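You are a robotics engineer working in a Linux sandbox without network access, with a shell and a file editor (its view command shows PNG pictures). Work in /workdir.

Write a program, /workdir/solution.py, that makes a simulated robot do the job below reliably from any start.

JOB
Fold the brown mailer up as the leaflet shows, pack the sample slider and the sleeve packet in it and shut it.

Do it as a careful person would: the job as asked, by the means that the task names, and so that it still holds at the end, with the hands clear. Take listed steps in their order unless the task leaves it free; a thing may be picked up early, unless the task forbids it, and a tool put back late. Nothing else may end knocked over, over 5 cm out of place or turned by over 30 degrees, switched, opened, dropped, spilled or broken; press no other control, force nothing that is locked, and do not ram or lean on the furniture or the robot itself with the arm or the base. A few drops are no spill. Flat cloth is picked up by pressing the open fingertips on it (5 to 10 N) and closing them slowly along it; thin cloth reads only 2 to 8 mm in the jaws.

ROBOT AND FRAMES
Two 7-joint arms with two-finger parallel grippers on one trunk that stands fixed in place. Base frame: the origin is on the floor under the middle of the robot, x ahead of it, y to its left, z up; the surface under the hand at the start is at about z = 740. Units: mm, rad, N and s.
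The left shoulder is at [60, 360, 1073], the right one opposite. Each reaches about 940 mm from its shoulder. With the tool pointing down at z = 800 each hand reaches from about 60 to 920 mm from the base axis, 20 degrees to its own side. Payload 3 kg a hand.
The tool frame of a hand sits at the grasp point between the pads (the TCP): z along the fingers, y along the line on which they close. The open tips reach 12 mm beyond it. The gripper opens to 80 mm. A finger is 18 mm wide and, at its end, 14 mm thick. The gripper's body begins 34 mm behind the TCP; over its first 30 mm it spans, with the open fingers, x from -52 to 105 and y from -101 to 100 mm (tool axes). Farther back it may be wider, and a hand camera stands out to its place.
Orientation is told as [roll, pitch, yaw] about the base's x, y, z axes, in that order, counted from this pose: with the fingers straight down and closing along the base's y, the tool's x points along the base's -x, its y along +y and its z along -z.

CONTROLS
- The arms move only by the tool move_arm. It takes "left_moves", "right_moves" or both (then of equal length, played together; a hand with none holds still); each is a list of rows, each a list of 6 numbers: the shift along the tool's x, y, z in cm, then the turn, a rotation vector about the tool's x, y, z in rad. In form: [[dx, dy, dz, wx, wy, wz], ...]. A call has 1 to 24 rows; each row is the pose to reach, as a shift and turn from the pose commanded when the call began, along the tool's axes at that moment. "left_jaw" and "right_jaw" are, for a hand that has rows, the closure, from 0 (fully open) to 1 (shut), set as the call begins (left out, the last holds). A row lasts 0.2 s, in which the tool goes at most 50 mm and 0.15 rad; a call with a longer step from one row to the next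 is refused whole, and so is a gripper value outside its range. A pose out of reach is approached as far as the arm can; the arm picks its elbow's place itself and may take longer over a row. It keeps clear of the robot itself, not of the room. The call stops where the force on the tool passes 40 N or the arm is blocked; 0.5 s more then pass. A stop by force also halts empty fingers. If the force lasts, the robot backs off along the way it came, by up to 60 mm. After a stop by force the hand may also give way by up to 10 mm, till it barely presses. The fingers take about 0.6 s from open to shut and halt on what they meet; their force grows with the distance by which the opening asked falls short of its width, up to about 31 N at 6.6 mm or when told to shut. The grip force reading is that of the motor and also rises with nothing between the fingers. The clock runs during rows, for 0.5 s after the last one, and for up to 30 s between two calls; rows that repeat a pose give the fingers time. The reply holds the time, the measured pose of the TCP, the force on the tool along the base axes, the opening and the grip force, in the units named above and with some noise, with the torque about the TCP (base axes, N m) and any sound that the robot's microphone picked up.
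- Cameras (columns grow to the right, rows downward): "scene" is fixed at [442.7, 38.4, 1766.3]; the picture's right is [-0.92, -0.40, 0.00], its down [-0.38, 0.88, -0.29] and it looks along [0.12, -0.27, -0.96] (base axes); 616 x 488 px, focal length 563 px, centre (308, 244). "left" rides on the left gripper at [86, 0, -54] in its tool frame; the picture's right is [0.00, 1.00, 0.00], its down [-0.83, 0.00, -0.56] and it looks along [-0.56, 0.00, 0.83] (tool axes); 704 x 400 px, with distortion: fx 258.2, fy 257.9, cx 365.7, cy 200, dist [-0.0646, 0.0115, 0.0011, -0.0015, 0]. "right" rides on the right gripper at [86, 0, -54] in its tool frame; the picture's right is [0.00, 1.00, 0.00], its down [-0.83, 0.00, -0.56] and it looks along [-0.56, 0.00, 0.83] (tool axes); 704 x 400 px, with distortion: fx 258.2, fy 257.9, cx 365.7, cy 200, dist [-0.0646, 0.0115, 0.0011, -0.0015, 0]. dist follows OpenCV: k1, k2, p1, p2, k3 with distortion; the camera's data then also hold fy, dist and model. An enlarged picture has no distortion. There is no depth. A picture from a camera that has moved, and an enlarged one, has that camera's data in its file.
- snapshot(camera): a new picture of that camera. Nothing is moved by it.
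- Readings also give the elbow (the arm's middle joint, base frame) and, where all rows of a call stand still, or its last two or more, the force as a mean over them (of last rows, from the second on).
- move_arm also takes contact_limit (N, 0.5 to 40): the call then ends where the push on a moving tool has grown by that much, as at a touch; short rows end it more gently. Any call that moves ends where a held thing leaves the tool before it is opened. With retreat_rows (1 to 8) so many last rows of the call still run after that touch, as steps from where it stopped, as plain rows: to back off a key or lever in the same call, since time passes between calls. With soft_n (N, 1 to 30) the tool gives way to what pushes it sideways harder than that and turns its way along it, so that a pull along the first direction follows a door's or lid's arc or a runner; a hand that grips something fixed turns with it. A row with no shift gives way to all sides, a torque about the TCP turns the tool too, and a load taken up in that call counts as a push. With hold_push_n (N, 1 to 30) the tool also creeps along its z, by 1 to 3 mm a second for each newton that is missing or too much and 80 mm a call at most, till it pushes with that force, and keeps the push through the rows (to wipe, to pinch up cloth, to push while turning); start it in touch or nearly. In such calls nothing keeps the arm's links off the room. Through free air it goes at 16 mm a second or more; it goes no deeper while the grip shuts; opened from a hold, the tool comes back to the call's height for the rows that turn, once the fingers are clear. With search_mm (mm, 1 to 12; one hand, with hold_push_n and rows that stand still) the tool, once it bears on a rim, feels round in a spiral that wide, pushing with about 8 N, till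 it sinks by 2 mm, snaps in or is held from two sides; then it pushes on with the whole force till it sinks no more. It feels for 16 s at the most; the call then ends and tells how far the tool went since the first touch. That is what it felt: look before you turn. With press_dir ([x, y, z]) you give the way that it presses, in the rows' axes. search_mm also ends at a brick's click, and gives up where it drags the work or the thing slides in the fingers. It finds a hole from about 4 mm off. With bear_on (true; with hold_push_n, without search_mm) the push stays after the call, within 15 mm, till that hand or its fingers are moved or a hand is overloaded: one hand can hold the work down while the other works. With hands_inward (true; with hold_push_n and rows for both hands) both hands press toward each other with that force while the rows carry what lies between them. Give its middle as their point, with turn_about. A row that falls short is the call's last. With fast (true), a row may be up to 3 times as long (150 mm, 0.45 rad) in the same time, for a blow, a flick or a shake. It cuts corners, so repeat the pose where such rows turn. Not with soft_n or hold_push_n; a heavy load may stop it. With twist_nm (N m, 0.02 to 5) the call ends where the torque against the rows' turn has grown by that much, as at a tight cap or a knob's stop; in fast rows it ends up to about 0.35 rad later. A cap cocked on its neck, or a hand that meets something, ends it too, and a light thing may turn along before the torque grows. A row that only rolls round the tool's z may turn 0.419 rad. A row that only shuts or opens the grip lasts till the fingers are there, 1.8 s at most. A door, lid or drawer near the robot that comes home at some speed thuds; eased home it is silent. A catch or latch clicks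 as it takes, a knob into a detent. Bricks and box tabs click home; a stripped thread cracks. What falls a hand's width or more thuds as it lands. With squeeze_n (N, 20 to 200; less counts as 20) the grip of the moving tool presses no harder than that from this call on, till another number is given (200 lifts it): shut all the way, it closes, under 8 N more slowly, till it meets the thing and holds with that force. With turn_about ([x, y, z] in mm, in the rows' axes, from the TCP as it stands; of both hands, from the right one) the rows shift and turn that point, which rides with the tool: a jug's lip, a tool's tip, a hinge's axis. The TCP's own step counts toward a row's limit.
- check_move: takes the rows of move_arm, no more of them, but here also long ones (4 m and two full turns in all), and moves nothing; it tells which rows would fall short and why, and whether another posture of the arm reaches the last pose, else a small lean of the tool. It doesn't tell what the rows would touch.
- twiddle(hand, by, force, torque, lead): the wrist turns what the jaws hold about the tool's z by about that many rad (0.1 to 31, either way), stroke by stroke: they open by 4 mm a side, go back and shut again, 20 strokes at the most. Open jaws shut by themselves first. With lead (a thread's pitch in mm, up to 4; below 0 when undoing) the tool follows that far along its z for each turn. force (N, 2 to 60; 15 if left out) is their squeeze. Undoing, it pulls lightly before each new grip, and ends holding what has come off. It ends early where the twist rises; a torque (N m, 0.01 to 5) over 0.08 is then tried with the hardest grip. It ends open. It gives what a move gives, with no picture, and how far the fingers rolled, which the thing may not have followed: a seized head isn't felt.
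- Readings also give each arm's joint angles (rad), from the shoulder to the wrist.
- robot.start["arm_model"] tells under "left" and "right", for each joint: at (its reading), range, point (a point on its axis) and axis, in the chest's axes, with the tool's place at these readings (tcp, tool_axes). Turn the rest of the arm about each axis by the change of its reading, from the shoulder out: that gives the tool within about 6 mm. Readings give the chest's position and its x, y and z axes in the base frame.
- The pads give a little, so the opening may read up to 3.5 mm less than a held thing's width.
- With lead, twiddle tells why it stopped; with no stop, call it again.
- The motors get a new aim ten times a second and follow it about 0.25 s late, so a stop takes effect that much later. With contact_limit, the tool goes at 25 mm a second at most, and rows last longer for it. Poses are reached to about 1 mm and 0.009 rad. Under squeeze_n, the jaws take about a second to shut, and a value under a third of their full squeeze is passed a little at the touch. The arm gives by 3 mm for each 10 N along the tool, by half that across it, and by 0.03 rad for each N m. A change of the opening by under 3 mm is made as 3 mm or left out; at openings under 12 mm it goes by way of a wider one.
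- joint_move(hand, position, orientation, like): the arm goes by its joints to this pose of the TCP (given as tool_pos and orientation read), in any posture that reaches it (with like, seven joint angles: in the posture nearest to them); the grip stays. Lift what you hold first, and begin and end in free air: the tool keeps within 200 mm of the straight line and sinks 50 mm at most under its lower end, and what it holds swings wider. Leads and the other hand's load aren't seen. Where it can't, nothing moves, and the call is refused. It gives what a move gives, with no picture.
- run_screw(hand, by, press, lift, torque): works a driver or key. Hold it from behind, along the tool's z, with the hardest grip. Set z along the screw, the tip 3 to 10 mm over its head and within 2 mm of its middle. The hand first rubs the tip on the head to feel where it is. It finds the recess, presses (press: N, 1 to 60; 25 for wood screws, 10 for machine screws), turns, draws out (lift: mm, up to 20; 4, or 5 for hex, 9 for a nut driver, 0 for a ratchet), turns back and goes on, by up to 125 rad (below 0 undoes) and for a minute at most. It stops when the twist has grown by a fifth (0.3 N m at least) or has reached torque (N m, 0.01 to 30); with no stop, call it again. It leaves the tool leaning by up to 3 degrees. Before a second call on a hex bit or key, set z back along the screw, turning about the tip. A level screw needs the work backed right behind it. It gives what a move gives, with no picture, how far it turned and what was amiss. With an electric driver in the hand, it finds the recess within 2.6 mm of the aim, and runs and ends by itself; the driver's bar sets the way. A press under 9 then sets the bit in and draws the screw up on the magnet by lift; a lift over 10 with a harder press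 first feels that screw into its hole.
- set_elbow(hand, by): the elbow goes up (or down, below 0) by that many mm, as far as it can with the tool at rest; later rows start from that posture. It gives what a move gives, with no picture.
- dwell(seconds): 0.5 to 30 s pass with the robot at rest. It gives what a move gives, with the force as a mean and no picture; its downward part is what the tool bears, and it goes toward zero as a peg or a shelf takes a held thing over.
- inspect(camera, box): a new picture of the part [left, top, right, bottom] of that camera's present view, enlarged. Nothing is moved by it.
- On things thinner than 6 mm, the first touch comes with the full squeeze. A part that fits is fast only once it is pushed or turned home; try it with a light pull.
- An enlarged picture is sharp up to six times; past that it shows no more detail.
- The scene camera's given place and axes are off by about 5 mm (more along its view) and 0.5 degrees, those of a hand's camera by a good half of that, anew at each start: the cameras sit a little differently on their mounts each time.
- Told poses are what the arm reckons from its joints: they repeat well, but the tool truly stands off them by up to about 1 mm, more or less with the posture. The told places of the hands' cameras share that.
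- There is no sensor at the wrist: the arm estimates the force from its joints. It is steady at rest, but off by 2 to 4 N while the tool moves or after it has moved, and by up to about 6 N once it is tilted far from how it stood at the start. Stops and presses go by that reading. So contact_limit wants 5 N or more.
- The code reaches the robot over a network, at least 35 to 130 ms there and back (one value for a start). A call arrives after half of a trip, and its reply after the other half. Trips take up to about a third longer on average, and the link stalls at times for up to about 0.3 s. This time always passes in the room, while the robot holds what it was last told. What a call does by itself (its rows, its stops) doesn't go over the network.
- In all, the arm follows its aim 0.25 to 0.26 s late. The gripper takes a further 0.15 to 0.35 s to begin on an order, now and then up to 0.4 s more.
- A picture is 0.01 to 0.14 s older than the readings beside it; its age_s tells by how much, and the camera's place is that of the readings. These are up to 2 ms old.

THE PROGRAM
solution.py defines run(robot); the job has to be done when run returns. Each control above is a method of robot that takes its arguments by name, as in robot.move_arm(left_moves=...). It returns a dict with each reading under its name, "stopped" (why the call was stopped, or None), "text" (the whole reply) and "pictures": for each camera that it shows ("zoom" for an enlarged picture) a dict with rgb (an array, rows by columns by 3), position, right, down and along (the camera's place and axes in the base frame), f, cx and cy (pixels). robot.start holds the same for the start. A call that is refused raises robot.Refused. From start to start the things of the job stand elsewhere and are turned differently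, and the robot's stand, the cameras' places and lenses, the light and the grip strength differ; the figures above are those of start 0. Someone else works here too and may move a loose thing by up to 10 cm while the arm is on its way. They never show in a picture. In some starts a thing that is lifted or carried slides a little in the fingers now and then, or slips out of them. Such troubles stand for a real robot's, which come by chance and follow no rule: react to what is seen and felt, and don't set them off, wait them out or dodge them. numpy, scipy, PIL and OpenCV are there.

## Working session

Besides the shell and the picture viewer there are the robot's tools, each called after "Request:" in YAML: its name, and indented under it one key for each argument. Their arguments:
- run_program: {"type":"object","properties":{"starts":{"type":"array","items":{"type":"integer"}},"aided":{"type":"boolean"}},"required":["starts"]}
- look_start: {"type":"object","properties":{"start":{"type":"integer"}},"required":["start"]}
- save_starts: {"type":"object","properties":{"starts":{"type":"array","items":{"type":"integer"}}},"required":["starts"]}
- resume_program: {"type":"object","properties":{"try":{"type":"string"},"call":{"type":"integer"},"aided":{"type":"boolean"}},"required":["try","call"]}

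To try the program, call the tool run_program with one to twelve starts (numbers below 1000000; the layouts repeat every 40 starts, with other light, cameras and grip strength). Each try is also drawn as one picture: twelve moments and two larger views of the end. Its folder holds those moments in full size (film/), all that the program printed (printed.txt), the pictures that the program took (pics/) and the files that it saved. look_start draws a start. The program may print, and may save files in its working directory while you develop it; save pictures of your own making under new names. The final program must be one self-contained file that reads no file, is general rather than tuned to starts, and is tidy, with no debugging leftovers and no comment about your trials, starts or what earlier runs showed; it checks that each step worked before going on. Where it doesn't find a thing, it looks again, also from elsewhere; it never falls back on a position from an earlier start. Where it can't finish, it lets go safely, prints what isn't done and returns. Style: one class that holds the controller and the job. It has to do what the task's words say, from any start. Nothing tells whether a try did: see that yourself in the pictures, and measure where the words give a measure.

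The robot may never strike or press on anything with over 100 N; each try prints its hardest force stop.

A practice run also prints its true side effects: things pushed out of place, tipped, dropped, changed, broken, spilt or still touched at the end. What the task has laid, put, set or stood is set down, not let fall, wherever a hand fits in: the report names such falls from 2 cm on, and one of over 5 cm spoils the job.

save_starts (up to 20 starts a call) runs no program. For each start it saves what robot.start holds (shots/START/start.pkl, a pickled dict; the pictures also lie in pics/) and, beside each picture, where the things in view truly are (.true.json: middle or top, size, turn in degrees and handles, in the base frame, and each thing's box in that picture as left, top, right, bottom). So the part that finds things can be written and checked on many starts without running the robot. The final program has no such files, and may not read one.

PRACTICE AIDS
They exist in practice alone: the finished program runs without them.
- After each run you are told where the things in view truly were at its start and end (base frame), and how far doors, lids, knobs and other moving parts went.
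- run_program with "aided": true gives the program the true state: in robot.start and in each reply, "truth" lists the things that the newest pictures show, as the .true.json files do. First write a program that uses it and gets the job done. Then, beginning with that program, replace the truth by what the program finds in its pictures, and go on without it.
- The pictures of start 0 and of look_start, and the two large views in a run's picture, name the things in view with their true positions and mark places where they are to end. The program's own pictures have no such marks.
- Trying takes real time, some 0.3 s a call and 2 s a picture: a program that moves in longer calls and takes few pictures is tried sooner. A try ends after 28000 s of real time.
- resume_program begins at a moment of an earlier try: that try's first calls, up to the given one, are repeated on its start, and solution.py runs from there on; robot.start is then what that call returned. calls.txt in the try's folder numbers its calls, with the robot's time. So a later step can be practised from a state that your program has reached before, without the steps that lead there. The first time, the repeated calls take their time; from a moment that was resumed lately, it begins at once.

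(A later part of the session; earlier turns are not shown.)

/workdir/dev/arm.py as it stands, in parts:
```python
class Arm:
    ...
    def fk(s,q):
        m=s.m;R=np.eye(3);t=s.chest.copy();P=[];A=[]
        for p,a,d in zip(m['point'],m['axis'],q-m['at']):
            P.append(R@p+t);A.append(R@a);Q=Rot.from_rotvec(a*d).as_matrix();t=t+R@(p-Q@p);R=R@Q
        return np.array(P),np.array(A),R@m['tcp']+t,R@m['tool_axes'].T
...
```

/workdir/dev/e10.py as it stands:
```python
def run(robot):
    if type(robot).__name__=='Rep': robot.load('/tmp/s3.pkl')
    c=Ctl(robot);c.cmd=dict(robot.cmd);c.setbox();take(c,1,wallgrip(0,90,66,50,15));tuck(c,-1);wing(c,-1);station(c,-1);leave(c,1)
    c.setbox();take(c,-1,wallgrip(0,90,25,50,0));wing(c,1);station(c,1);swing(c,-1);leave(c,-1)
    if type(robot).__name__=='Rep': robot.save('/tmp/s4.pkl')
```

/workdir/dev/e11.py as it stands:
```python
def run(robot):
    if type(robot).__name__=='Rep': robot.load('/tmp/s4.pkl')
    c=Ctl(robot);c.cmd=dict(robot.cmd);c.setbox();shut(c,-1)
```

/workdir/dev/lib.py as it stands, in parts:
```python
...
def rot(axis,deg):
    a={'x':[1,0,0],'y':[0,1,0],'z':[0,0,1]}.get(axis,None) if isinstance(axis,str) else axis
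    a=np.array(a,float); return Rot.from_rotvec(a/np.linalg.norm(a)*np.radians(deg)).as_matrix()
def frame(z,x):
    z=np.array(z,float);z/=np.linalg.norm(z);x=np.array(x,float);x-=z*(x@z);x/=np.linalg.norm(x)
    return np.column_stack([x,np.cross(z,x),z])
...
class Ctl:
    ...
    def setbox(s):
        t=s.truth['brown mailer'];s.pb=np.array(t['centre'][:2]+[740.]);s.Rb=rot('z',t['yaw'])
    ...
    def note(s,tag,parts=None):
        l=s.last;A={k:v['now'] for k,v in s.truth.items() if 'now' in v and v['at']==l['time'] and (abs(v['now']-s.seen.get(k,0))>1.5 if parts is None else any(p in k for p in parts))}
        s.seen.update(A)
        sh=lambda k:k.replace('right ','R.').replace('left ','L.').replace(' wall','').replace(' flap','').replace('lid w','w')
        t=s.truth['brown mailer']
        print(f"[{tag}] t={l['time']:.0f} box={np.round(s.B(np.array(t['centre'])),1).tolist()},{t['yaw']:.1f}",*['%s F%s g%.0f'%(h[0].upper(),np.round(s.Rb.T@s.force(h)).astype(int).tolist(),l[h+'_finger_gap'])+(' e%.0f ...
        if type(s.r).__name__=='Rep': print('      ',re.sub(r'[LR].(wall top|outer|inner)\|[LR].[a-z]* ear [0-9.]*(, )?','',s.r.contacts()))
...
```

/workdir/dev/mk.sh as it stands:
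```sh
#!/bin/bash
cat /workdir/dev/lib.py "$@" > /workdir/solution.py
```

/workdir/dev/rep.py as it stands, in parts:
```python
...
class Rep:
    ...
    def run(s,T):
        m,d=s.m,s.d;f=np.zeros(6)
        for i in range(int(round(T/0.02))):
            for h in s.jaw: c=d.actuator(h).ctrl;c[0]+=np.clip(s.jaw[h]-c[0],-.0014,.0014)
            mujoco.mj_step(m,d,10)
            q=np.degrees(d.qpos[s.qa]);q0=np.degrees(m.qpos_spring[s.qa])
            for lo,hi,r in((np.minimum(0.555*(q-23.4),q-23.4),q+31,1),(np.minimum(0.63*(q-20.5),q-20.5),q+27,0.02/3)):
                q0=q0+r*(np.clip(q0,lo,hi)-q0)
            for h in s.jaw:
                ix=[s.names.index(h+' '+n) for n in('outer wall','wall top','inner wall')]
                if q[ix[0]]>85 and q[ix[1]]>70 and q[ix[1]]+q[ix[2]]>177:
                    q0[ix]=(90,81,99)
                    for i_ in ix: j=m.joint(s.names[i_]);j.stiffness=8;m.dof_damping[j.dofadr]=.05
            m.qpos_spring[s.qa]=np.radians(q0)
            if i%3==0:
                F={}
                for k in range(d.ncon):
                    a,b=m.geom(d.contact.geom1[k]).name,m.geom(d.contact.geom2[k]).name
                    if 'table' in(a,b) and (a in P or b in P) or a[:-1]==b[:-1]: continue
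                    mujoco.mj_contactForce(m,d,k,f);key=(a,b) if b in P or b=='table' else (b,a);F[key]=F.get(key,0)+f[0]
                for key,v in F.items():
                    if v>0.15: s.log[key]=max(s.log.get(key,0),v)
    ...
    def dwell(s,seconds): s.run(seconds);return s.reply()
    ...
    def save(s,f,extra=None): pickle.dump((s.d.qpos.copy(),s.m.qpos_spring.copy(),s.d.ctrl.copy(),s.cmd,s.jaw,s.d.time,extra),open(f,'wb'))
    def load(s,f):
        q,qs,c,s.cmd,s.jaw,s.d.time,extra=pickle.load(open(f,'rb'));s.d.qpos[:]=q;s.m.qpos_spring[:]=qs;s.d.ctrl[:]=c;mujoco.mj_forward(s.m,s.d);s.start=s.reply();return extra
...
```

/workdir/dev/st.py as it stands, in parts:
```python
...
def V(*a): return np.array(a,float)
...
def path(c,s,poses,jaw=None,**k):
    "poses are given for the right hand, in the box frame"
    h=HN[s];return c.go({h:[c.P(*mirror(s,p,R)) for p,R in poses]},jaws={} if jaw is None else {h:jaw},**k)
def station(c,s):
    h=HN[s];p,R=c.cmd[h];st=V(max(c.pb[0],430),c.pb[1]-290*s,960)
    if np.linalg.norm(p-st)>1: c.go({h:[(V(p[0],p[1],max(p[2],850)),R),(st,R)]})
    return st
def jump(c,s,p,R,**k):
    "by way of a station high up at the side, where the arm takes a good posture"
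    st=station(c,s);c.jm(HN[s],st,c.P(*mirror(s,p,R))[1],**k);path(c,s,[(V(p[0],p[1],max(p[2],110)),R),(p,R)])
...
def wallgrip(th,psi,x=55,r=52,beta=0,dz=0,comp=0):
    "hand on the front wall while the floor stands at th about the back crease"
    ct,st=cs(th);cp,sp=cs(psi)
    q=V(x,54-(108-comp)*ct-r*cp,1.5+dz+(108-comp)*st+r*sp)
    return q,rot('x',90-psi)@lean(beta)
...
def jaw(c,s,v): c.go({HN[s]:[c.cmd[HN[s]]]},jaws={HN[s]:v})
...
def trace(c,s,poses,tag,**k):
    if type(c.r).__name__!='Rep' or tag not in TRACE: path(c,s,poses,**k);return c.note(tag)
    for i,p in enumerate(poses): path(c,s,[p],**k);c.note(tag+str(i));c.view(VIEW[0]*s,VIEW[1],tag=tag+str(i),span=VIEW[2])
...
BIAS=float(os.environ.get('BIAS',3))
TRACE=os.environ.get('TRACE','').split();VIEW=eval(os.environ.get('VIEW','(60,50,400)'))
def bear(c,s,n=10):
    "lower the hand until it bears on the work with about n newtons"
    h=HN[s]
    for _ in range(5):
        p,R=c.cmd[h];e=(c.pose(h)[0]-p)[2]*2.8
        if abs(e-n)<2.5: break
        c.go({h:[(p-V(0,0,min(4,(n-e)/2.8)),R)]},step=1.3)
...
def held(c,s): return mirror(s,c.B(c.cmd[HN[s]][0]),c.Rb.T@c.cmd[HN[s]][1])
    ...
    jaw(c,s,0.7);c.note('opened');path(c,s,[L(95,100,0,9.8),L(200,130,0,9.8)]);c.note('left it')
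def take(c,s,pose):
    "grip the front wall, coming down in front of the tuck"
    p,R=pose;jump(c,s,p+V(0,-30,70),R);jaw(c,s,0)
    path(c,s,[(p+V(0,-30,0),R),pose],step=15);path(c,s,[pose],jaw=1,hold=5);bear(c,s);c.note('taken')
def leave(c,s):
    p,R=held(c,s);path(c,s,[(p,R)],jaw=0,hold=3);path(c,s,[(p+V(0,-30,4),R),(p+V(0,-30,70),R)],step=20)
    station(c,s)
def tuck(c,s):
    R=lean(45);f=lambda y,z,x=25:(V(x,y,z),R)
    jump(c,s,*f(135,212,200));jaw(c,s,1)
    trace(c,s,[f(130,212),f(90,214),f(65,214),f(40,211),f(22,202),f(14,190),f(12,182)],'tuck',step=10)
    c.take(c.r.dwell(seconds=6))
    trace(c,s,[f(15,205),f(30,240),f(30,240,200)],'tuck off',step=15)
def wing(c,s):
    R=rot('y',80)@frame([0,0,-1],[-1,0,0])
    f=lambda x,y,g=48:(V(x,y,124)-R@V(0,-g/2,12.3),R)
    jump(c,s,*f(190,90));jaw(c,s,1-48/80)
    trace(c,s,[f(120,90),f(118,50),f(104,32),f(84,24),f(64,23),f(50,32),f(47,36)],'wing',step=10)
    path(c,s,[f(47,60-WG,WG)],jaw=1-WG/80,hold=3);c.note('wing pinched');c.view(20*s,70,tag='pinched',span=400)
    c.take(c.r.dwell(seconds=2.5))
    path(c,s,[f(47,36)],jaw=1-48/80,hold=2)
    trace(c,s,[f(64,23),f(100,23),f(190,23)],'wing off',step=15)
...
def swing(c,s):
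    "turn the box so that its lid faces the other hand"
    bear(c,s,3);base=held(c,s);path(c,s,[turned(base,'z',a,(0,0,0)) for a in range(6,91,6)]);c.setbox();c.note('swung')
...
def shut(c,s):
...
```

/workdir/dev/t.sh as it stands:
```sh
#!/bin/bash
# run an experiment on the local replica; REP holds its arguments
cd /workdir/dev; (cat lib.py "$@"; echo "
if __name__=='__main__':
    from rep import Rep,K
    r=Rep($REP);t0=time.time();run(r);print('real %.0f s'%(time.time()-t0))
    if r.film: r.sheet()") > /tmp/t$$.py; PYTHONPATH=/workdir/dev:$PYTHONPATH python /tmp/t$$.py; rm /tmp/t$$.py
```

```bash
cd /workdir/dev; tail -2 ../runs/042_start6/calls.txt | cut -c1-200; cat > e14.py <<'E'
def run(robot):
    c=Ctl(robot);c.setbox();take(c,1,wallgrip(0,90,66,50,15));tuck(c,-1);wing(c,-1);station(c,-1);leave(c,1)
    c.setbox();take(c,-1,wallgrip(0,90,25,50,0));wing(c,1);station(c,1);swing(c,-1);leave(c,-1)
    c.setbox();shut(c,-1)
E
sed -i "s/    if type(c.r).__name__!='Rep' or tag not in TRACE: path/    if tag not in TRACE: path/; s/^TRACE=os.environ.get('TRACE','').split()/TRACE=os.environ.get('TRACE','shut down off').split()/" st.py; ./mk.sh st.py e14.py
```

```text
180 374.3 s move_arm
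181 375.9 s dwell
```

Request:
resume_program:
  try: "runs/042_start6"
  call: 181
  aided: true

```text
start 6: the program crashed; ended at 401 s after 11 calls; force stops 1, the hardest at 43 N; side effects: sample box front is still touched; sample box flap is still touched; picture: runs/043_start6/film.png
truly, at the start (base frame, mm): brown mailer middle [496.0, 14.0, 741.0], turned 90.0 degrees; sample slider middle [631.0, 370.0, 749.0], turned -123.0 degrees; brown mailer inside top [492.0, 14.0, 743.0], turned 90.0 degrees; sleeve packet middle [674.0, -159.0, 749.0], turned -146.0 degrees; brown mailer left front ear middle [580.0, -100.0, 741.0], turned to -0.0 degrees (shut 90.0, open 0.0); brown mailer left wall top middle [496.0, -146.0, 741.0], turned to 0.0 degrees (shut 90.0, open 0.0); brown mailer left inner wall middle [496.0, -180.0, 741.0], turned to 0.0 degrees (shut 90.0, open 0.0); brown mailer left outer wall middle [496.0, -111.0, 741.0], turned to -0.0 degrees (shut 90.0, open 0.0); brown mailer front wall middle [581.0, 14.0, 741.0], turned to 0.0 degrees (shut 90.0, open 0.0); brown mailer left back ear middle [412.0, -100.0, 741.0], turned to 0.0 degrees (shut 90.0, open 0.0); brown mailer right inner wall middle [496.0, 208.0, 741.0], turned to 0.0 degrees (shut 90.0, open 0.0); brown mailer right wall top middle [496.0, 174.0, 741.0], turned to 0.0 degrees (shut 90.0, open 0.0); brown mailer right front ear middle [580.0, 128.0, 741.0], turned to -0.0 degrees (shut 90.0, open 0.0); brown mailer right outer wall middle [496.0, 139.0, 741.0], turned to -0.0 degrees (shut 90.0, open 0.0); brown mailer back wall middle [410.0, 14.0, 741.0], turned to -0.0 degrees (shut 90.0, open 0.0); brown mailer right back ear middle [412.0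, 128.0, 741.0], turned to -0.0 degrees (shut 90.0, open 0.0)
truly, at the end (base frame, mm): brown mailer middle [417.0, -1.0, 743.0], turned -88.0 degrees; sample slider middle [631.0, 370.0, 749.0], turned -123.0 degrees; sleeve packet middle [674.0, -159.0, 749.0], turned -146.0 degrees; brown mailer tuck flap middle [439.0, 0.0, 930.0], turned to 42.8 degrees (shut 90.0, open 0.0); brown mailer right inner wall middle [419.0, -87.0, 776.0], turned to 98.8 degrees (shut 90.0, open 0.0); brown mailer right wall top middle [419.0, -91.0, 806.0], turned to 80.4 degrees (shut 90.0, open 0.0); brown mailer right outer wall middle [419.0, -94.0, 775.0], turned to 89.6 degrees (shut 90.0, open 0.0); brown mailer front wall middle [363.0, -2.0, 773.0], turned to 90.5 degrees (shut 90.0, open 0.0); brown mailer lid middle [464.0, 1.0, 859.0], turned to 3.6 degrees (shut 90.0, open 0.0); brown mailer left lid wing middle [461.0, 106.0, 860.0], turned to -0.1 degrees (shut 90.0, open 0.0); brown mailer back wall middle [470.0, 1.0, 776.0], turned to 90.2 degrees (shut 90.0, open 0.0); brown mailer right lid wing middle [469.0, -104.0, 860.0], turned to -1.2 degrees (shut 90.0, open 0.0); brown mailer left wall top middle [412.0, 90.0, 806.0], turned to 81.1 degrees (shut 90.0, open 0.0); brown mailer left front ear middle [383.0, 88.0, 772.0], turned to 89.5 degrees (shut 90.0, open 0.0); brown mailer left inner wall middle [413.0, 86.0, 776.0], turned to 98.1 degrees (shut 90.0, open 0.0); brown mailer left outer wall middle [413.0, 93.0, 774.0], turned to 89.6 degrees (shut 90.0, open 0.0)
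truly, parts that move: brown mailer left front ear turns from 90 (shut) to 0 (open) degrees: -0 at the start, -0 to 93.8 on the way, 89.5 at the end; brown mailer left wall top turns from 90 (shut) to 0 (open) degrees: 0 at the start, 0 to 99 on the way, 81.1 at the end; brown mailer left inner wall turns from 90 (shut) to 0 (open) degrees: 0 at the start, 0 to 110.1 on the way, 98.1 at the end; brown mailer left outer wall turns from 90 (shut) to 0 (open) degrees: -0 at the start, -0 to 90.5 on the way, 89.6 at the end; brown mailer front wall turns from 90 (shut) to 0 (open) degrees: 0 at the start, 0 to 90.6 on the way, 90.5 at the end; brown mailer left back ear turns from 90 (shut) to 0 (open) degrees: 0 at the start, 0 to 93.9 on the way, 89.5 at the end; brown mailer right inner wall turns from 90 (shut) to 0 (open) degrees: 0 at the start, 0 to 98.9 on the way, 98.8 at the end; brown mailer right wall top turns from 90 (shut) to 0 (open) degrees: 0 at the start, 0 to 80.4 on the way, 80.4 at the end
[taken] t=386 box=[-1.0, 0.0, 2.0],-90.0 L F[1, -1, 0] g24 e413 R F[-1, 0, 6] g3 e-208 L.wall top=81 R.wall top=80 L.outer=90 R.outer=90 L.inner=98 R.inner=99 L.front ear=90 R.front ear=90 front=90 back=89
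  NOTE ['stopped in row 11 (left hand): at 43 N ']
Traceback (most recent call last):
  File "solution.py", line 320, in run
    c=Ctl(robot);c.setbox();take(c,1,wallgrip(0,90,66,50,15));tuck(c,-1);wing(c,-1);station(c,-1);leave(c,1)
                                                              ~~~~^^^^^^
  File "solution.py", line 230, in tuck
    trace(c,s,[f(130,212),f(90,214),f(65,214),f(40,211),f(22,202),f(14,190),f(12,182)],'tuck',step=10)
    ~~~~~^^^^^^^^^^^^^^^^^^^^^^^^^^^^^^^^^^^^^^^^^^^^^^^^^^^^^^^^^^^^^^^^^^^^^^^^^^^^^^^^^^^^^^^^^^^^^
  File "solution.py", line 149, in trace
    if tag not in TRACE: path(c,s,poses,**k);return c.note(tag)
                         ~~~~^^^^^^^^^^^^^^^
  File "solution.py", line 104, in path
    h=HN[s];return c.go({h:[c.P(*mirror(s,p,R)) for p,R in poses]},jaws={} if jaw is None else {h:jaw},**k)
                   ~~~~^^^^^^^^^^^^^^^^^^^^^^^^^^^^^^^^^^^^^^^^^^^^^^^^^^^^^^^^^^^^^^^^^^^^^^^^^^^^^^^^^^^^
  File "solution.py", line 65, in go
    if r['stopped'] and s.strict: raise RuntimeError('stopped')
                                  ^^^^^^^^^^^^^^^^^^^^^^^^^^^^^
RuntimeError: stopped
```

```bash
cd /workdir; cat > dev/rows.py <<'E'
import sys,json,glob,re
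d=sorted(glob.glob('/workdir/runs/*'),key=lambda s:int(re.findall(r'runs/(\d+)',s)[0]))[-1]
for l in open(d+'/log.txt').readlines()[-int(sys.argv[1]):]:
    r=json.loads(l);print('%.0f'%r['time'],*['%s %s F%s e%s j%s'%(h[0],[round(v) for v in r[h+'_tool_pos']],[round(v) for v in r[h+'_wrist_force']],[round(v) for v in r[h+'_elbow']],[round(v,1) for v in r[h+'_joint angles']]) for h in sys.argv[2:]])
E
python dev/rows.py 7 left right; ls runs/043_start6/film
```

```text
385 l [430, 287, 960] F[-1, -1, 0] e[42, 413, 1395] j[0.6, -0.4, -0.4, 2.8, -0.2, 0.7, 0.4] r [370, -69, 792] F[1, 0, -2] e[149, -208, 1348] j[1.2, 0.3, -0.3, 2.6, 1.4, 0.3, -2.0]
386 l [430, 287, 960] F[-1, -1, 0] e[42, 413, 1395] j[0.6, -0.4, -0.4, 2.8, -0.2, 0.7, 0.4] r [370, -69, 792] F[0, 1, 6] e[149, -208, 1348] j[1.2, 0.3, -0.3, 2.6, 1.3, 0.3, -2.0]
390 l [430, 287, 960] F[-1, 0, 3] e[45, 538, 1346] j[1.0, -0.6, -1.2, 2.8, 0.3, 0.7, -1.9] r [370, -69, 792] F[2, 0, 8] e[149, -207, 1348] j[1.2, 0.3, -0.3, 2.6, 1.3, 0.3, -2.0]
391 l [559, 197, 952] F[-2, 2, 2] e[197, 493, 1338] j[1.9, -0.5, -1.8, 2.4, 0.5, 0.6, -1.8] r [370, -69, 792] F[1, 0, 7] e[149, -207, 1348] j[1.2, 0.3, -0.3, 2.6, 1.3, 0.3, -2.0]
392 l [559, 197, 952] F[-2, 2, 1] e[197, 494, 1338] j[1.9, -0.5, -1.8, 2.4, 0.5, 0.6, -1.8] r [370, -69, 792] F[2, 0, 7] e[149, -207, 1348] j[1.2, 0.3, -0.3, 2.6, 1.3, 0.3, -2.0]
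398 l [506, 22, 954] F[0, -1, 1] e[245, 434, 1331] j[2.3, -0.6, -1.8, 2.4, 0.6, 0.3, -1.6] r [370, -69, 792] F[0, -1, 8] e[149, -207, 1348] j[1.2, 0.3, -0.3, 2.6, 1.3, 0.3, -2.0]
401 l [451, 25, 946] F[3, 1, 11] e[238, 456, 1329] j[2.2, -0.6, -1.6, 2.6, 0.6, 0.1, -1.7] r [364, -69, 790] F[-2, -2, -1] e[148, -206, 1347] j[1.2, 0.3, -0.3, 2.6, 1.4, 0.2, -2.0]
00_297s.png
01_314s.png
02_314s.png
03_331s.png
04_331s.png
05_351s.png
06_351s.png
07_370s.png
08_370s.png
09_391s.png
10_391s.png
11_401s.png
```

View /workdir/runs/043_start6/film.png

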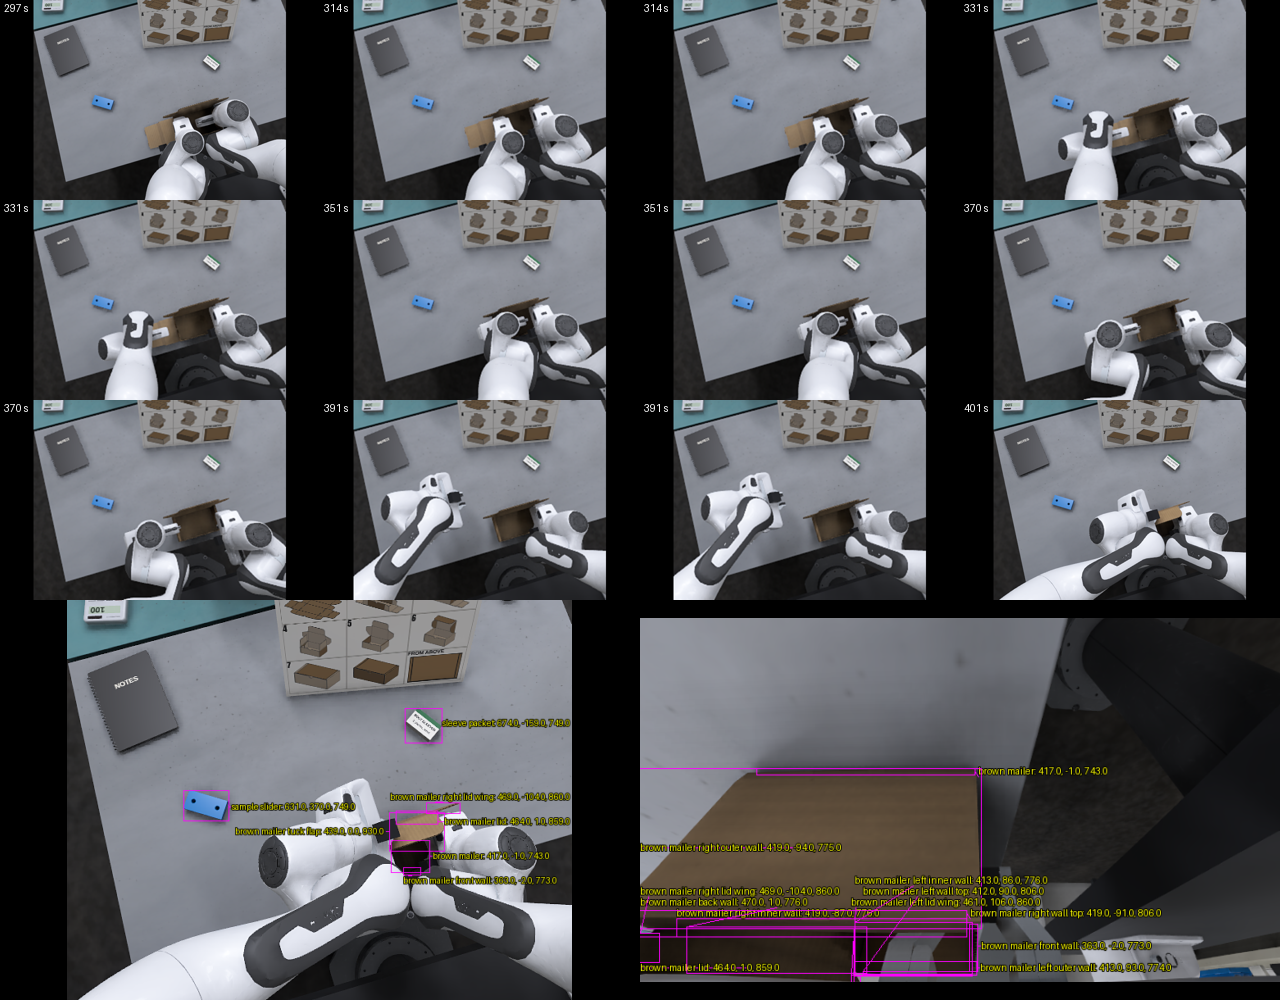

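```bash
cd /workdir; cat dev/arm.py; python - <<'E'
import pickle,numpy as np
s=pickle.load(open('shots/6/start.pkl','rb'))
for h in('left','right'):
    m=s['arm_model'][h];print(h,{k:v for k,v in m.items() if k!='joints'})
    for j in m['joints']: print(j)
E
```

```text
class Arm:
    def __init__(s,model,chest):
        s.m={k:np.array(v,float) for k,v in model.items()};s.chest=np.array(chest,float)
    def fk(s,q):
        m=s.m;R=np.eye(3);t=s.chest.copy();P=[];A=[]
        for p,a,d in zip(m['point'],m['axis'],q-m['at']):
            P.append(R@p+t);A.append(R@a);Q=Rot.from_rotvec(a*d).as_matrix();t=t+R@(p-Q@p);R=R@Q
        return np.array(P),np.array(A),R@m['tcp']+t,R@m['tool_axes'].T
    def ik(s,p,R,q,fix=None,n=60):
        q=np.array(q,float);lo,hi=s.m['range'].T
        for _ in range(n):
            P,A,t,T=s.fk(q);e=np.r_[(p-t)/300,Rot.from_matrix(R@T.T).as_rotvec()]
            if np.abs(e).max()<1e-3: return q
            J=np.vstack([np.cross(A,t-P).T/300,A.T])
            if fix is not None: J[:,fix]=0
            d=J.T@np.linalg.solve(J@J.T+1e-3*np.eye(6),e);q=np.clip(q+d*min(1,.4/np.abs(d).max()),lo,hi)
        return None
left {'at': [0.12758, -0.10437, 0.09966, 2.21098, 0.01187, 1.03446, 0.22026], 'range': [[-2.86234, 2.86234], [-1.72788, 1.72788], [-2.86234, 2.86234], [0.10472, 3.03687], [-2.86234, 2.86234], [-0.57596, 3.12414], [-3.64774, 2.07694]], 'point': [[60.0, 360.0, 0.0], [60.0, 360.0, 0.0], [27.4, 364.2, 314.3], [107.3, 345.7, 322.8], [470.3, 263.2, 197.5], [470.3, 263.2, 197.5], [556.1, 244.0, 90.5]], 'axis': [[0.0, 0.0, -1.0], [0.1273, 0.9919, 0.0], [0.1033, -0.0133, -0.9946], [0.2249, 0.9743, 0.0104], [-0.8387, 0.1881, 0.5111], [0.2189, 0.9757, 0.0001], [0.0001, -0.0002, 1.0]], 'slides': [False, False, False, False, False, False, False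], 'tcp': [556.1, 244.0, -9.5], 'tool_axes': [[-1.0, 0.0004, 0.0001], [0.0004, 1.0, 0.0002], [-0.0001, 0.0002, -1.0]]}Traceback (most recent call last):
  File "<stdin>", line 5, in <module>
KeyError: 'joints'
```

```bash
cd /workdir; cat > dev/links.py <<'E'
import sys,json,glob,re,pickle
exec(open('/workdir/dev/lib.py').read());exec(open('/workdir/dev/arm.py').read())
s=pickle.load(open('/workdir/shots/6/start.pkl','rb'))
ARM={h:Arm(s['arm_model'][h],s['chest position']) for h in('left','right')}
def chain(h,q):
    P,A,t,R=ARM[h].fk(np.array(q));j6=P[4];top=t-R[:,2]*210
    return P[3],j6,top,t,A[5],R
def capsules(h,q):
    e,w,top,t,a6,R=chain(h,q)
    u=(w-e)/np.linalg.norm(w-e)
    return [(e,w,60),(w-u*150+a6*SG*60,w+a6*SG*80,50),(w,top,55),(top-R[:,2]*70,t-R[:,2]*105,52),(t-R[:,2]*65-R[:,1]*75,t-R[:,2]*65+R[:,1]*75,33)]
SG=1
def gap(ql,qr):
    best=(1e9,)
    T=np.linspace(0,1,12)[:,None]
    for i,(a,b,r) in enumerate(capsules('left',ql)):
        for j,(c,d,r2) in enumerate(capsules('right',qr)):
            D=np.linalg.norm((a+(b-a)*T)[:,None]-(c+(d-c)*T)[None],axis=2).min()-r-r2
            best=min(best,(round(D),i,j))
    return best
if __name__=='__main__':
    d=glob.glob('/workdir/runs/%03d_*'%int(sys.argv[1]))[0]
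    for l in open(d+'/log.txt').readlines()[-int(sys.argv[2]):]:
        r=json.loads(l);g=[]
        for SG in(1,-1): g.append(gap(r['left_joint angles'],r['right_joint angles']))
        print('%.0f'%r['time'],g,*['%s w%s top%s a6%s'%(h[0],*[np.round(v,k).tolist() for v,k in zip([chain(h,r[h+'_joint angles'])[i] for i in(1,2,4)],(0,0,1))]) for h in('left','right')])
E
python dev/links.py 43 4; python dev/links.py 42 40 | cut -c1-40 | awk 'NR%2'
```

```text
391 [(224, 4, 1), (287, 4, 3)] l w[474.0, 326.0, 1115.0] top[559.0, 346.0, 1100.0] a6[-0.3, 0.7, -0.7] r w[290.0, -88.0, 1000.0] top[371.0, -123.0, 994.0] a6[0.4, 0.9, 0.2]
392 [(224, 4, 1), (286, 4, 3)] l w[474.0, 326.0, 1115.0] top[558.0, 345.0, 1100.0] a6[-0.3, 0.7, -0.7] r w[290.0, -88.0, 1001.0] top[370.0, -122.0, 995.0] a6[0.4, 0.9, 0.2]
398 [(57, 4, 1), (110, 4, 3)] l w[418.0, 164.0, 1105.0] top[506.0, 171.0, 1102.0] a6[-0.1, 0.7, -0.7] r w[290.0, -88.0, 1000.0] top[370.0, -122.0, 994.0] a6[0.4, 0.9, 0.2]
401 [(23, 4, 1), (87, 4, 0)] l w[358.0, 165.0, 1094.0] top[445.0, 174.0, 1092.0] a6[-0.1, 0.7, -0.7] r w[284.0, -87.0, 999.0] top[364.0, -123.0, 993.0] a6[0.4, 0.9, 0.2]
299 [(12, 2, 1), (21, 3, 4)] l w[312.0, 
303 [(209, 3, 4), (209, 3, 4)] l w[312.0
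309 [(62, 2, 3), (62, 2, 3)] l w[312.0, 
312 [(51, 3, 3), (51, 3, 3)] l w[312.0, 
315 [(50, 3, 3), (50, 3, 3)] l w[312.0, 
318 [(191, 3, 1), (201, 1, 3)] l w[285.0
322 [(282, 4, 2), (282, 4, 2)] l w[359.0
325 [(222, 4, 3), (222, 4, 3)] l w[375.0
329 [(187, 4, 3), (187, 4, 3)] l w[389.0
331 [(166, 4, 3), (166, 4, 3)] l w[389.0
337 [(58, 4, 2), (58, 4, 2)] l w[359.0, 
340 [(205, 4, 2), (205, 4, 2)] l w[361.0
348 [(48, 4, 3), (48, 4, 3)] l w[356.0, 
352 [(14, 4, 4), (14, 4, 4)] l w[346.0, 
356 [(24, 4, 4), (24, 4, 4)] l w[346.0, 
360 [(26, 4, 4), (26, 4, 4)] l w[347.0, 
363 [(26, 4, 4), (26, 4, 4)] l w[345.0, 
366 [(124, 4, 3), (124, 4, 3)] l w[344.0
370 [(131, 4, 4), (131, 4, 4)] l w[345.0
374 [(418, 4, 1), (431, 4, 3)] l w[347.0
```

```bash
cd /workdir/dev; python - <<'E'
s=open('st.py').read()
a=s.index('def tuck(c,s):');b=s.index('def wing(c,s):')
s=s[:a]+'''def flat(a): return rot('y',a)@frame([0,0,-1],[-1,0,0])
def tuck(c,s):
    R=flat(68);f=lambda y,z,x=62:(V(x,y,z),R)
    jump(c,s,*f(105,212,190));jaw(c,s,1)
    trace(c,s,[f(100,212),f(65,214),f(40,211),f(22,202),f(12,190),f(8,180),f(8,174)],'tuck',step=10)
    c.take(c.r.dwell(seconds=6))
    trace(c,s,[f(8,200),f(8,205,100),f(8,205,200)],'tuck off',step=15)
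'''+s[b:]
s=s.replace("""def wing(c,s):
    R=rot('y',80)@frame([0,0,-1],[-1,0,0])""","""def wing(c,s,near=False):
    R=flat(80)""").replace("    jump(c,s,*f(190,90));jaw(c,s,1-48/80)","    (path(c,s,[f(190,90)]) if near else jump(c,s,*f(190,90)));jaw(c,s,1-48/80)")
open('st.py','w').write(s)
E
sed -i 's/wing(c,-1)/wing(c,-1,True)/' e10.py e14.py; export REP="k=K*1.1,mu=0.45,pad=0.8"; TRACE="tuck" ./t.sh st.py e10.py; ./mk.sh st.py e14.py
```

```text
[taken] t=272 box=[0.8, 0.5, 1.5],-88.8 L F[0, 0, 0] g24 R F[0, 0, 9] g3 front=90 back=83 lid=-3 R.front ear=90 R.back ear=90 R.outer=89 R.wall top=75 R.inner=99 R.wing=-7 L.front ear=90 L.back ear=90 L.outer=89 L.wall top=74 L.inner=99
       
[tuck0] t=280 box=[8.2, 8.5, 3.3],-95.0 L F[-14, 3, 14] g-0 R F[6, 4, 11] g4 lid=4
       
[tuck1] t=281 box=[2.1, 1.7, 1.5],-89.1 L F[0, 0, 0] g-0 R F[3, 2, 8] g3 lid=13
       L.tipa|tuck flap 18.2, L.shanka|tuck flap 0.6
[tuck2] t=283 box=[1.4, 0.7, 1.5],-88.5 L F[-1, 2, 0] g-0 R F[3, 0, 8] g3 lid=17 tuck=20
       L.shanka|tuck flap 1.7, R.palm|lid 2.6, L.tipa|tuck flap 1.8
[tuck3] t=284 box=[1.2, 0.3, 1.5],-88.3 L F[0, 3, 1] g-0 R F[2, -1, 8] g3 tuck=47
       R.palm|lid 4.9, L.tipa|tuck flap 3.0, 
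[tuck4] t=285 box=[1.1, 0.3, 1.5],-88.3 L F[0, 3, 2] g-0 R F[2, -1, 8] g3 tuck=67
       R.palm|lid 4.7, L.tipa|tuck flap 3.0, 
[tuck5] t=285 box=[1.1, 0.3, 1.5],-88.3 L F[0, 2, 3] g-0 R F[2, -1, 8] g3 tuck=80
       R.palm|lid 4.6, L.tipa|tuck flap 3.1, 
[tuck6] t=286 box=[1.1, 0.3, 1.5],-88.3 L F[0, 2, 8] g-0 R F[2, -1, 8] g3 tuck=89
       R.palm|lid 4.6, L.tipa|tuck flap 1.0, L.tipb|tuck flap 7.9, R.palm|tuck flap 1.5
[tuck off] t=295 box=[0.9, 0.4, 1.5],-88.3 L F[0, 0, 0] g-0 R F[1, 1, 8] g3 lid=8 tuck=51
       R.palm|lid 4.1, L.tipb|tuck flap 7.9, R.palm|tuck flap 1.6, L.tipa|tuck flap 1.4
[wing] t=302 box=[1.5, 1.7, 1.9],-89.2 L F[-3, 0, 1] g48 R F[1, 2, 8] g3 lid=3 L.wing=137
       L.shanka|L.lid wing 0.5, L.tipa|L.lid wing 4.0, R.palm|lid 1.9, 
[wing pinched] t=304 box=[1.5, 1.5, 1.5],-89.1 L F[-2, 1, 2] g18 R F[1, 2, 8] g3 back=85 lid=6 L.wing=157
       L.tipa|L.lid wing 4.3, L.tipb|lid 5.7, 
[wing off] t=310 box=[1.3, 1.2, 1.5],-88.9 L F[0, 0, 0] g48 R F[1, 1, 8] g3 back=83 lid=2 L.wing=90
       L.tipb|lid 4.5, L.tipa|L.lid wing 3.4, 
[taken] t=327 box=[6.9, 6.5, 1.5],-88.2 L F[0, -1, 10] g5 R F[0, 0, 0] g80 front=81 R.wall top=71 L.wall top=71
       L.palm|tuck flap 0.8
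[wing] t=337 box=[-14.1, 8.7, 1.8],-71.6 L F[-10, 3, 10] g7 R F[10, 3, 2] g48 front=89 lid=10 R.wall top=73 R.wing=107 L.wall top=73
       R.tipb|R.lid wing 21.8, R.tipa|R.lid wing 13.7
[wing pinched] t=338 box=[-13.6, 6.3, 2.8],-72.1 L F[-11, -4, 12] g7 R F[14, 9, 3] g18 back=88 lid=6
       R.tipa|R.lid wing 14.5, R.tipb|R.lid wing 2.9, L.palm|lid 4.9, 
[wing off] t=345 box=[4.7, 0.0, 1.5],-87.0 L F[-1, -1, 9] g3 R F[0, 0, 0] g48 back=83 lid=1 R.wing=55
       L.palm|lid 4.4, R.tipa|R.lid wing 12.6, R.tipb|R.lid wing 2.0, Traceback (most recent call last):
  File "/tmp/t5252.py", line 328, in <module>
    r=Rep(k=K*1.1,mu=0.45,pad=0.8);t0=time.time();run(r);print('real %.0f s'%(time.time()-t0))
                                                  ~~~^^^
  File "/tmp/t5252.py", line 323, in run
    c.setbox();take(c,-1,wallgrip(0,90,25,50,0));wing(c,1);station(c,1);swing(c,-1,True);leave(c,-1)
                                                                        ~~~~~^^^^^^^^^^^
TypeError: swing() takes 2 positional arguments but 3 were given
```

```bash
cd /workdir/dev; python - <<'E'
s=open('rep.py').read()
s=s.replace("            m.qpos_spring[s.qa]=np.radians(q0)\n","""            if all(q[s.names.index(h+' inner wall')]>92 and q[s.names.index(h+' outer wall')]>85 for h in s.jaw):
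                for n in('front wall','back wall'): q0[s.names.index(n)]=89;j=m.joint(n);j.stiffness=2;m.dof_damping[j.dofadr]=.03
            m.qpos_spring[s.qa]=np.radians(q0)
""")
open('rep.py','w').write(s)
s=open('st.py').read()
s=s.replace("jump(c,s,*f(105,212,190));jaw(c,s,1)","jump(c,s,*f(120,212,190));jaw(c,s,1)").replace("[f(100,212),f(65,214)","[f(120,212),f(65,214)").replace("f(190,90)]) if near else jump(c,s,*f(190,90)))","f(190,105)]) if near else jump(c,s,*f(190,105)))").replace("[f(120,90),f(118,50)","[f(120,100),f(118,50)")
open('st.py','w').write(s)
E
sed -i 's/swing(c,-1,True)/swing(c,-1)/' e10.py e14.py; sed -i "s/robot.load('\/tmp\/s3.pkl')/robot.load('\/tmp\/s3.pkl');robot.start=robot.dwell(2)/" e10.py; export REP="k=K*1.1,mu=0.45,pad=0.8"; TRACE="" ./t.sh st.py e10.py;  TRACE="" ./t.sh st.py e11.py; ./mk.sh st.py e14.py
```

```text
[taken] t=274 box=[-0.0, 0.2, 1.5],-88.8 L F[0, 0, 0] g24 R F[0, 0, 10] g3 front=90 back=89 lid=-3 R.front ear=90 R.back ear=90 R.outer=89 R.wall top=75 R.inner=99 R.wing=-7 L.front ear=90 L.back ear=90 L.outer=90 L.wall top=75 L.inner=99
       
[tuck] t=286 box=[-0.6, -0.8, 1.5],-88.1 L F[0, 3, 11] g-0 R F[0, -3, 10] g3 back=86 lid=11 tuck=93
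       L.shanka|tuck flap 2.1, R.palm|lid 6.1, L.tipa|tuck flap 3.3, L.tipb|tuck flap 10.2, R.palm|tuck flap 2.5
[tuck off] t=295 box=[-0.2, -0.1, 1.5],-88.3 L F[0, 0, 0] g-0 R F[0, 1, 10] g3 back=88 lid=7 tuck=53
       R.palm|lid 4.2, L.tipb|tuck flap 10.0, R.palm|tuck flap 2.5, L.tipa|tuck flap 1.3
[wing] t=303 box=[0.9, 1.7, 2.0],-89.3 L F[-3, -1, 1] g48 R F[1, 2, 10] g3 lid=-3 L.wing=140
       R.palm|lid 2.2, L.shanka|L.lid wing 0.4, L.tipa|L.lid wing 4.4
[wing pinched] t=304 box=[0.8, 1.4, 1.5],-89.2 L F[-2, 0, 1] g18 R F[0, 2, 10] g3 L.wing=157
       L.tipa|L.lid wing 3.9, L.tipb|lid 4.8
[wing off] t=311 box=[0.8, 1.4, 1.5],-89.2 L F[0, 0, 0] g48 R F[0, 2, 10] g3 lid=-5 L.wing=90
       L.tipb|lid 3.4, L.tipa|L.lid wing 3.3, 
[taken] t=327 box=[16.9, 0.0, 1.5],-89.2 L F[0, 0, 10] g3 R F[0, 0, 0] g80 lid=-3
       L.palm|tuck flap 0.6, front|R.inner 21.0, front|L.inner 21.0, floor|R.front ear 3.9, floor|L.front ear 3.9
[wing] t=338 box=[13.1, 4.2, 1.9],-86.3 L F[-3, 5, 10] g3 R F[8, -1, 3] g48 R.wing=144
       R.shankb|R.lid wing 0.7, L.palm|lid 4.5, R.tipb|R.lid wing 7.0, R.palm|R.lid wing 7.2
[wing pinched] t=339 box=[13.1, 3.2, 2.2],-86.8 L F[-4, 3, 10] g3 R F[8, 2, 3] g18 back=91 R.wing=162
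       R.palm|R.lid wing 16.9, R.tipb|R.lid wing 2.6, R.tipa|lid 13.2, R.shanka|lid 6.4, back|R.wall top 0.6, back|L.wall top 0.6, 
[wing off] t=346 box=[15.0, 0.7, 1.5],-88.3 L F[-3, 0, 9] g3 R F[0, 0, 0] g48 back=88 lid=-6 R.wing=93
       back|R.wall top 0.2, back|L.wall top 0.2, R.tipa|lid 9.2, R.palm|R.lid wing 9.6, R.tipb|R.lid wing 2.6, 
[swung] t=352 box=[0.0, 0.0, 1.5],-178.9 L F[1, -1, 3] g3 R F[0, 0, 0] g48 lid=-2
       
real 12 s
[stop] t=364 box=[-0.0, -0.3, 1.5],-179.0 L F[0, 0, 0] g80 R F[0, 0, 0] g80 front=90 back=89 lid=-2 tuck=52 R.front ear=90 R.back ear=90 R.outer=89 R.wall top=75 R.inner=99 R.wing=93 L.front ear=90 L.back ear=90 L.outer=90 L.wall top=74 L.inner=99 L.wing=90
       R.tipa|back 0.3, R.tipb|back 0.3
[shut] t=376 box=[0.0, 2.5, 1.5],-179.0 L F[0, -2, 3] g60 R F[0, 3, 1] g80 back=91 lid=58 tuck=104 L.wall top=76
       L.tipa|tuck flap 3.5, L.tipb|tuck flap 3.5, R.tipa|back 2.0, R.tipb|back 2.0, L.inner|L.lid wing 0.3, front|tuck flap 4.9
[off] t=380 box=[0.0, 1.3, 1.5],-179.0 L F[0, -3, 2] g60 R F[0, 3, 0] g80 lid=23 tuck=115
       front|tuck flap 1.5, R.tipa|back 1.6, R.tipb|back 1.7, L.tipa|tuck flap 1.6, L.tipb|tuck flap 1.6, back|R.wall top 0.9, back|L.wall top 1.3, L.inner|L.lid wing 0.3
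[down] t=383 box=[0.0, 1.5, 5.0],-179.0 L F[0, -27, 20] g60 R F[0, 27, -3] g80 back=84 lid=66 tuck=112
       R.tipa|back 13.5, R.tipb|back 13.6, L.tipa|tuck flap 1.7, L.tipb|tuck flap 1.7, L.palm|tuck flap 27.6, L.tipa|front 1.7, L.tipb|front 0.9, 
[up] t=393 box=[0.0, 0.7, 1.5],-179.0 L F[0, -2, 1] g60 R F[0, 3, 0] g80 back=89 lid=28 tuck=114
       L.tipa|front 2.3, L.tipb|front 0.7, R.tipa|back 13.6, R.tipb|back 13.9, L.palm|tuck flap 27.7, L.tipa|tuck flap 1.7, L.tipb|tuck flap 2.5, 
[end] t=401 box=[-0.0, 0.7, 1.5],-179.0 L F[0, -2, 1] g60 R F[0, 2, 0] g80 lid=28 tuck=114 R.wing=93 L.wing=90
       R.tipa|back 1.4, R.tipb|back 1.2, L.tipa|tuck flap 1.1, L.tipb|tuck flap 1.2, 
real 6 s
```

```bash
cd /workdir/dev; python - <<'E'
s=open('st.py').read()
a=s.index('def take(c,s,pose):');b=s.index('def flat(a)')
s=s[:a]+'''def take(c,s,pose):
    "grip the front wall, coming in from the side under the tuck and in front of the wing"
    p,R=pose;jump(c,s,V(170,-112,92),R);jaw(c,s,0)
    path(c,s,[(V(p[0],-112,88),R),(p+V(0,-22,36),R),(p+V(0,-22,0),R),pose],step=15);path(c,s,[pose],jaw=1,hold=5);bear(c,s);c.note('taken')
def leave(c,s):
    p,R=held(c,s);path(c,s,[(p,R)],jaw=0,hold=3);path(c,s,[(p+V(0,-22,4),R),(p+V(0,-22,40),R),(V(p[0],-112,90),R),(V(170,-112,92),R)],step=20)
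    station(c,s)
'''+s[b:]
open('st.py','w').write(s)
E
export REP="k=K*1.1,mu=0.45,pad=0.8"; TRACE="" ./t.sh st.py e10.py | tail -12;  TRACE="shut" VIEW="(0,5,350)" ./t.sh st.py e11.py | head -26;  python -c "
from PIL import Image;i=Image.open('/tmp/rep.png');i.resize((i.width*6//8,i.height*6//8)).save('/tmp/rep.png')"
```

```text
       L.tipb|lid 3.4, L.tipa|L.lid wing 3.3, 
[taken] t=331 box=[0.0, 0.0, 1.5],-89.2 L F[0, 0, 10] g3 R F[0, 0, 0] g80 
       
[wing] t=342 box=[-0.6, 0.7, 1.5],-88.8 L F[-1, 1, 10] g3 R F[3, -1, 1] g48 R.wing=141
       R.shankb|R.lid wing 0.6, R.tipb|R.lid wing 4.5, L.palm|lid 2.1
[wing pinched] t=343 box=[-0.6, 0.7, 1.5],-88.8 L F[-1, 1, 10] g3 R F[1, 0, 1] g18 lid=-2 R.wing=158
       R.tipb|R.lid wing 4.3, R.tipa|lid 5.1, 
[wing off] t=349 box=[-0.6, 0.7, 1.5],-88.7 L F[-1, 1, 10] g3 R F[0, 0, 0] g48 lid=-5 R.wing=91
       R.tipa|lid 3.4, R.tipb|R.lid wing 3.3, 
[swung] t=355 box=[0.0, 0.0, 1.5],-178.9 L F[1, 0, 3] g3 R F[0, 0, 0] g48 lid=-3
       
real 17 s
[stop] t=368 box=[-0.0, -0.3, 1.5],-178.9 L F[0, 0, 0] g80 R F[0, 0, 0] g80 front=90 back=89 lid=-3 tuck=52 R.front ear=90 R.back ear=90 R.outer=89 R.wall top=75 R.inner=99 R.wing=90 L.front ear=90 L.back ear=90 L.outer=90 L.wall top=75 L.inner=99 L.wing=90
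       R.tipa|back 0.3, R.tipb|back 0.3
[shut0] t=374 box=[-0.0, -0.3, 1.5],-178.9 L F[0, 0, 0] g60 R F[0, 0, 0] g80 
       
[shut1] t=376 box=[-0.0, -0.3, 1.5],-178.9 L F[0, 0, 1] g60 R F[0, 0, 0] g80 lid=6 tuck=54
       L.tipa|tuck flap 0.6, L.tipb|tuck flap 0.6
[shut2] t=377 box=[-0.0, -0.3, 1.5],-178.9 L F[0, -1, 2] g60 R F[0, 0, 0] g80 lid=14 tuck=63
       L.tipa|tuck flap 0.8, L.tipb|tuck flap 0.8, 
[shut3] t=378 box=[-0.0, -0.3, 1.5],-178.9 L F[0, -1, 2] g60 R F[0, 0, 0] g80 lid=17 tuck=76
       L.tipa|tuck flap 1.3, L.tipb|tuck flap 1.3, 
[shut4] t=379 box=[-0.0, -0.3, 1.8],-178.9 L F[0, -2, 3] g60 R F[0, 0, 0] g80 tuck=90
       L.tipa|tuck flap 1.7, L.tipb|tuck flap 1.7, R.tipa|back 0.3, R.tipb|back 0.4
[shut5] t=380 box=[-0.0, -0.3, 1.9],-178.9 L F[0, -2, 4] g60 R F[0, 1, 0] g80 lid=19 tuck=102
       R.tipa|back 0.5, R.tipb|back 0.4, L.tipa|tuck flap 2.0, L.tipb|tuck flap 2.0, 
[shut6] t=381 box=[0.0, -0.3, 2.0],-178.9 L F[0, -3, 3] g60 R F[0, 1, 0] g80 lid=31 tuck=107
       R.tipa|back 0.7, R.tipb|back 0.7, L.tipa|tuck flap 2.1, L.tipb|tuck flap 2.1, 
[shut7] t=382 box=[-0.0, 0.1, 1.5],-178.9 L F[0, -3, 2] g60 R F[0, 2, 0] g80 lid=43
       L.tipa|tuck flap 2.2, L.tipb|tuck flap 2.2, R.tipa|back 0.9, R.tipb|back 0.9, 
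[shut8] t=383 box=[-0.0, 0.1, 1.5],-178.9 L F[0, -3, 2] g60 R F[0, 1, 0] g80 lid=54
       R.tipa|back 0.8, R.tipb|back 0.8, L.tipa|tuck flap 2.0, L.tipb|tuck flap 2.0, 
[shut9] t=384 box=[0.0, 1.7, 1.5],-178.9 L F[0, -3, 2] g60 R F[0, 2, 0] g80 lid=59 tuck=104
       R.tipa|back 1.6, R.tipb|back 1.6, L.tipa|tuck flap 1.9, L.tipb|tuck flap 1.9, R.inner|R.lid wing 0.2, L.inner|L.lid wing 0.2, front|tuck flap 0.9
[shut10] t=385 box=[-0.0, 3.0, 1.5],-178.9 L F[0, -2, 2] g60 R F[0, 4, 2] g80 back=91
       R.tipa|back 4.0, R.tipb|back 4.0, L.tipa|tuck flap 2.8, L.tipb|tuck flap 2.8, front|tuck flap 4.4, back|R.wall top 2.0, back|L.wall top 2.0
[off] t=389 box=[0.0, 1.3, 1.5],-178.9 L F[0, -3, 2] g60 R F[0, 3, 0] g80 back=89 lid=23 tuck=115
       front|tuck flap 0.4, back|R.wall top 1.4, back|L.wall top 1.3, R.tipa|back 2.4, R.tipb|back 2.5, L.tipa|tuck flap 1.5, L.tipb|tuck flap 1.6, R.inner|R.lid wing 0.3, 
```

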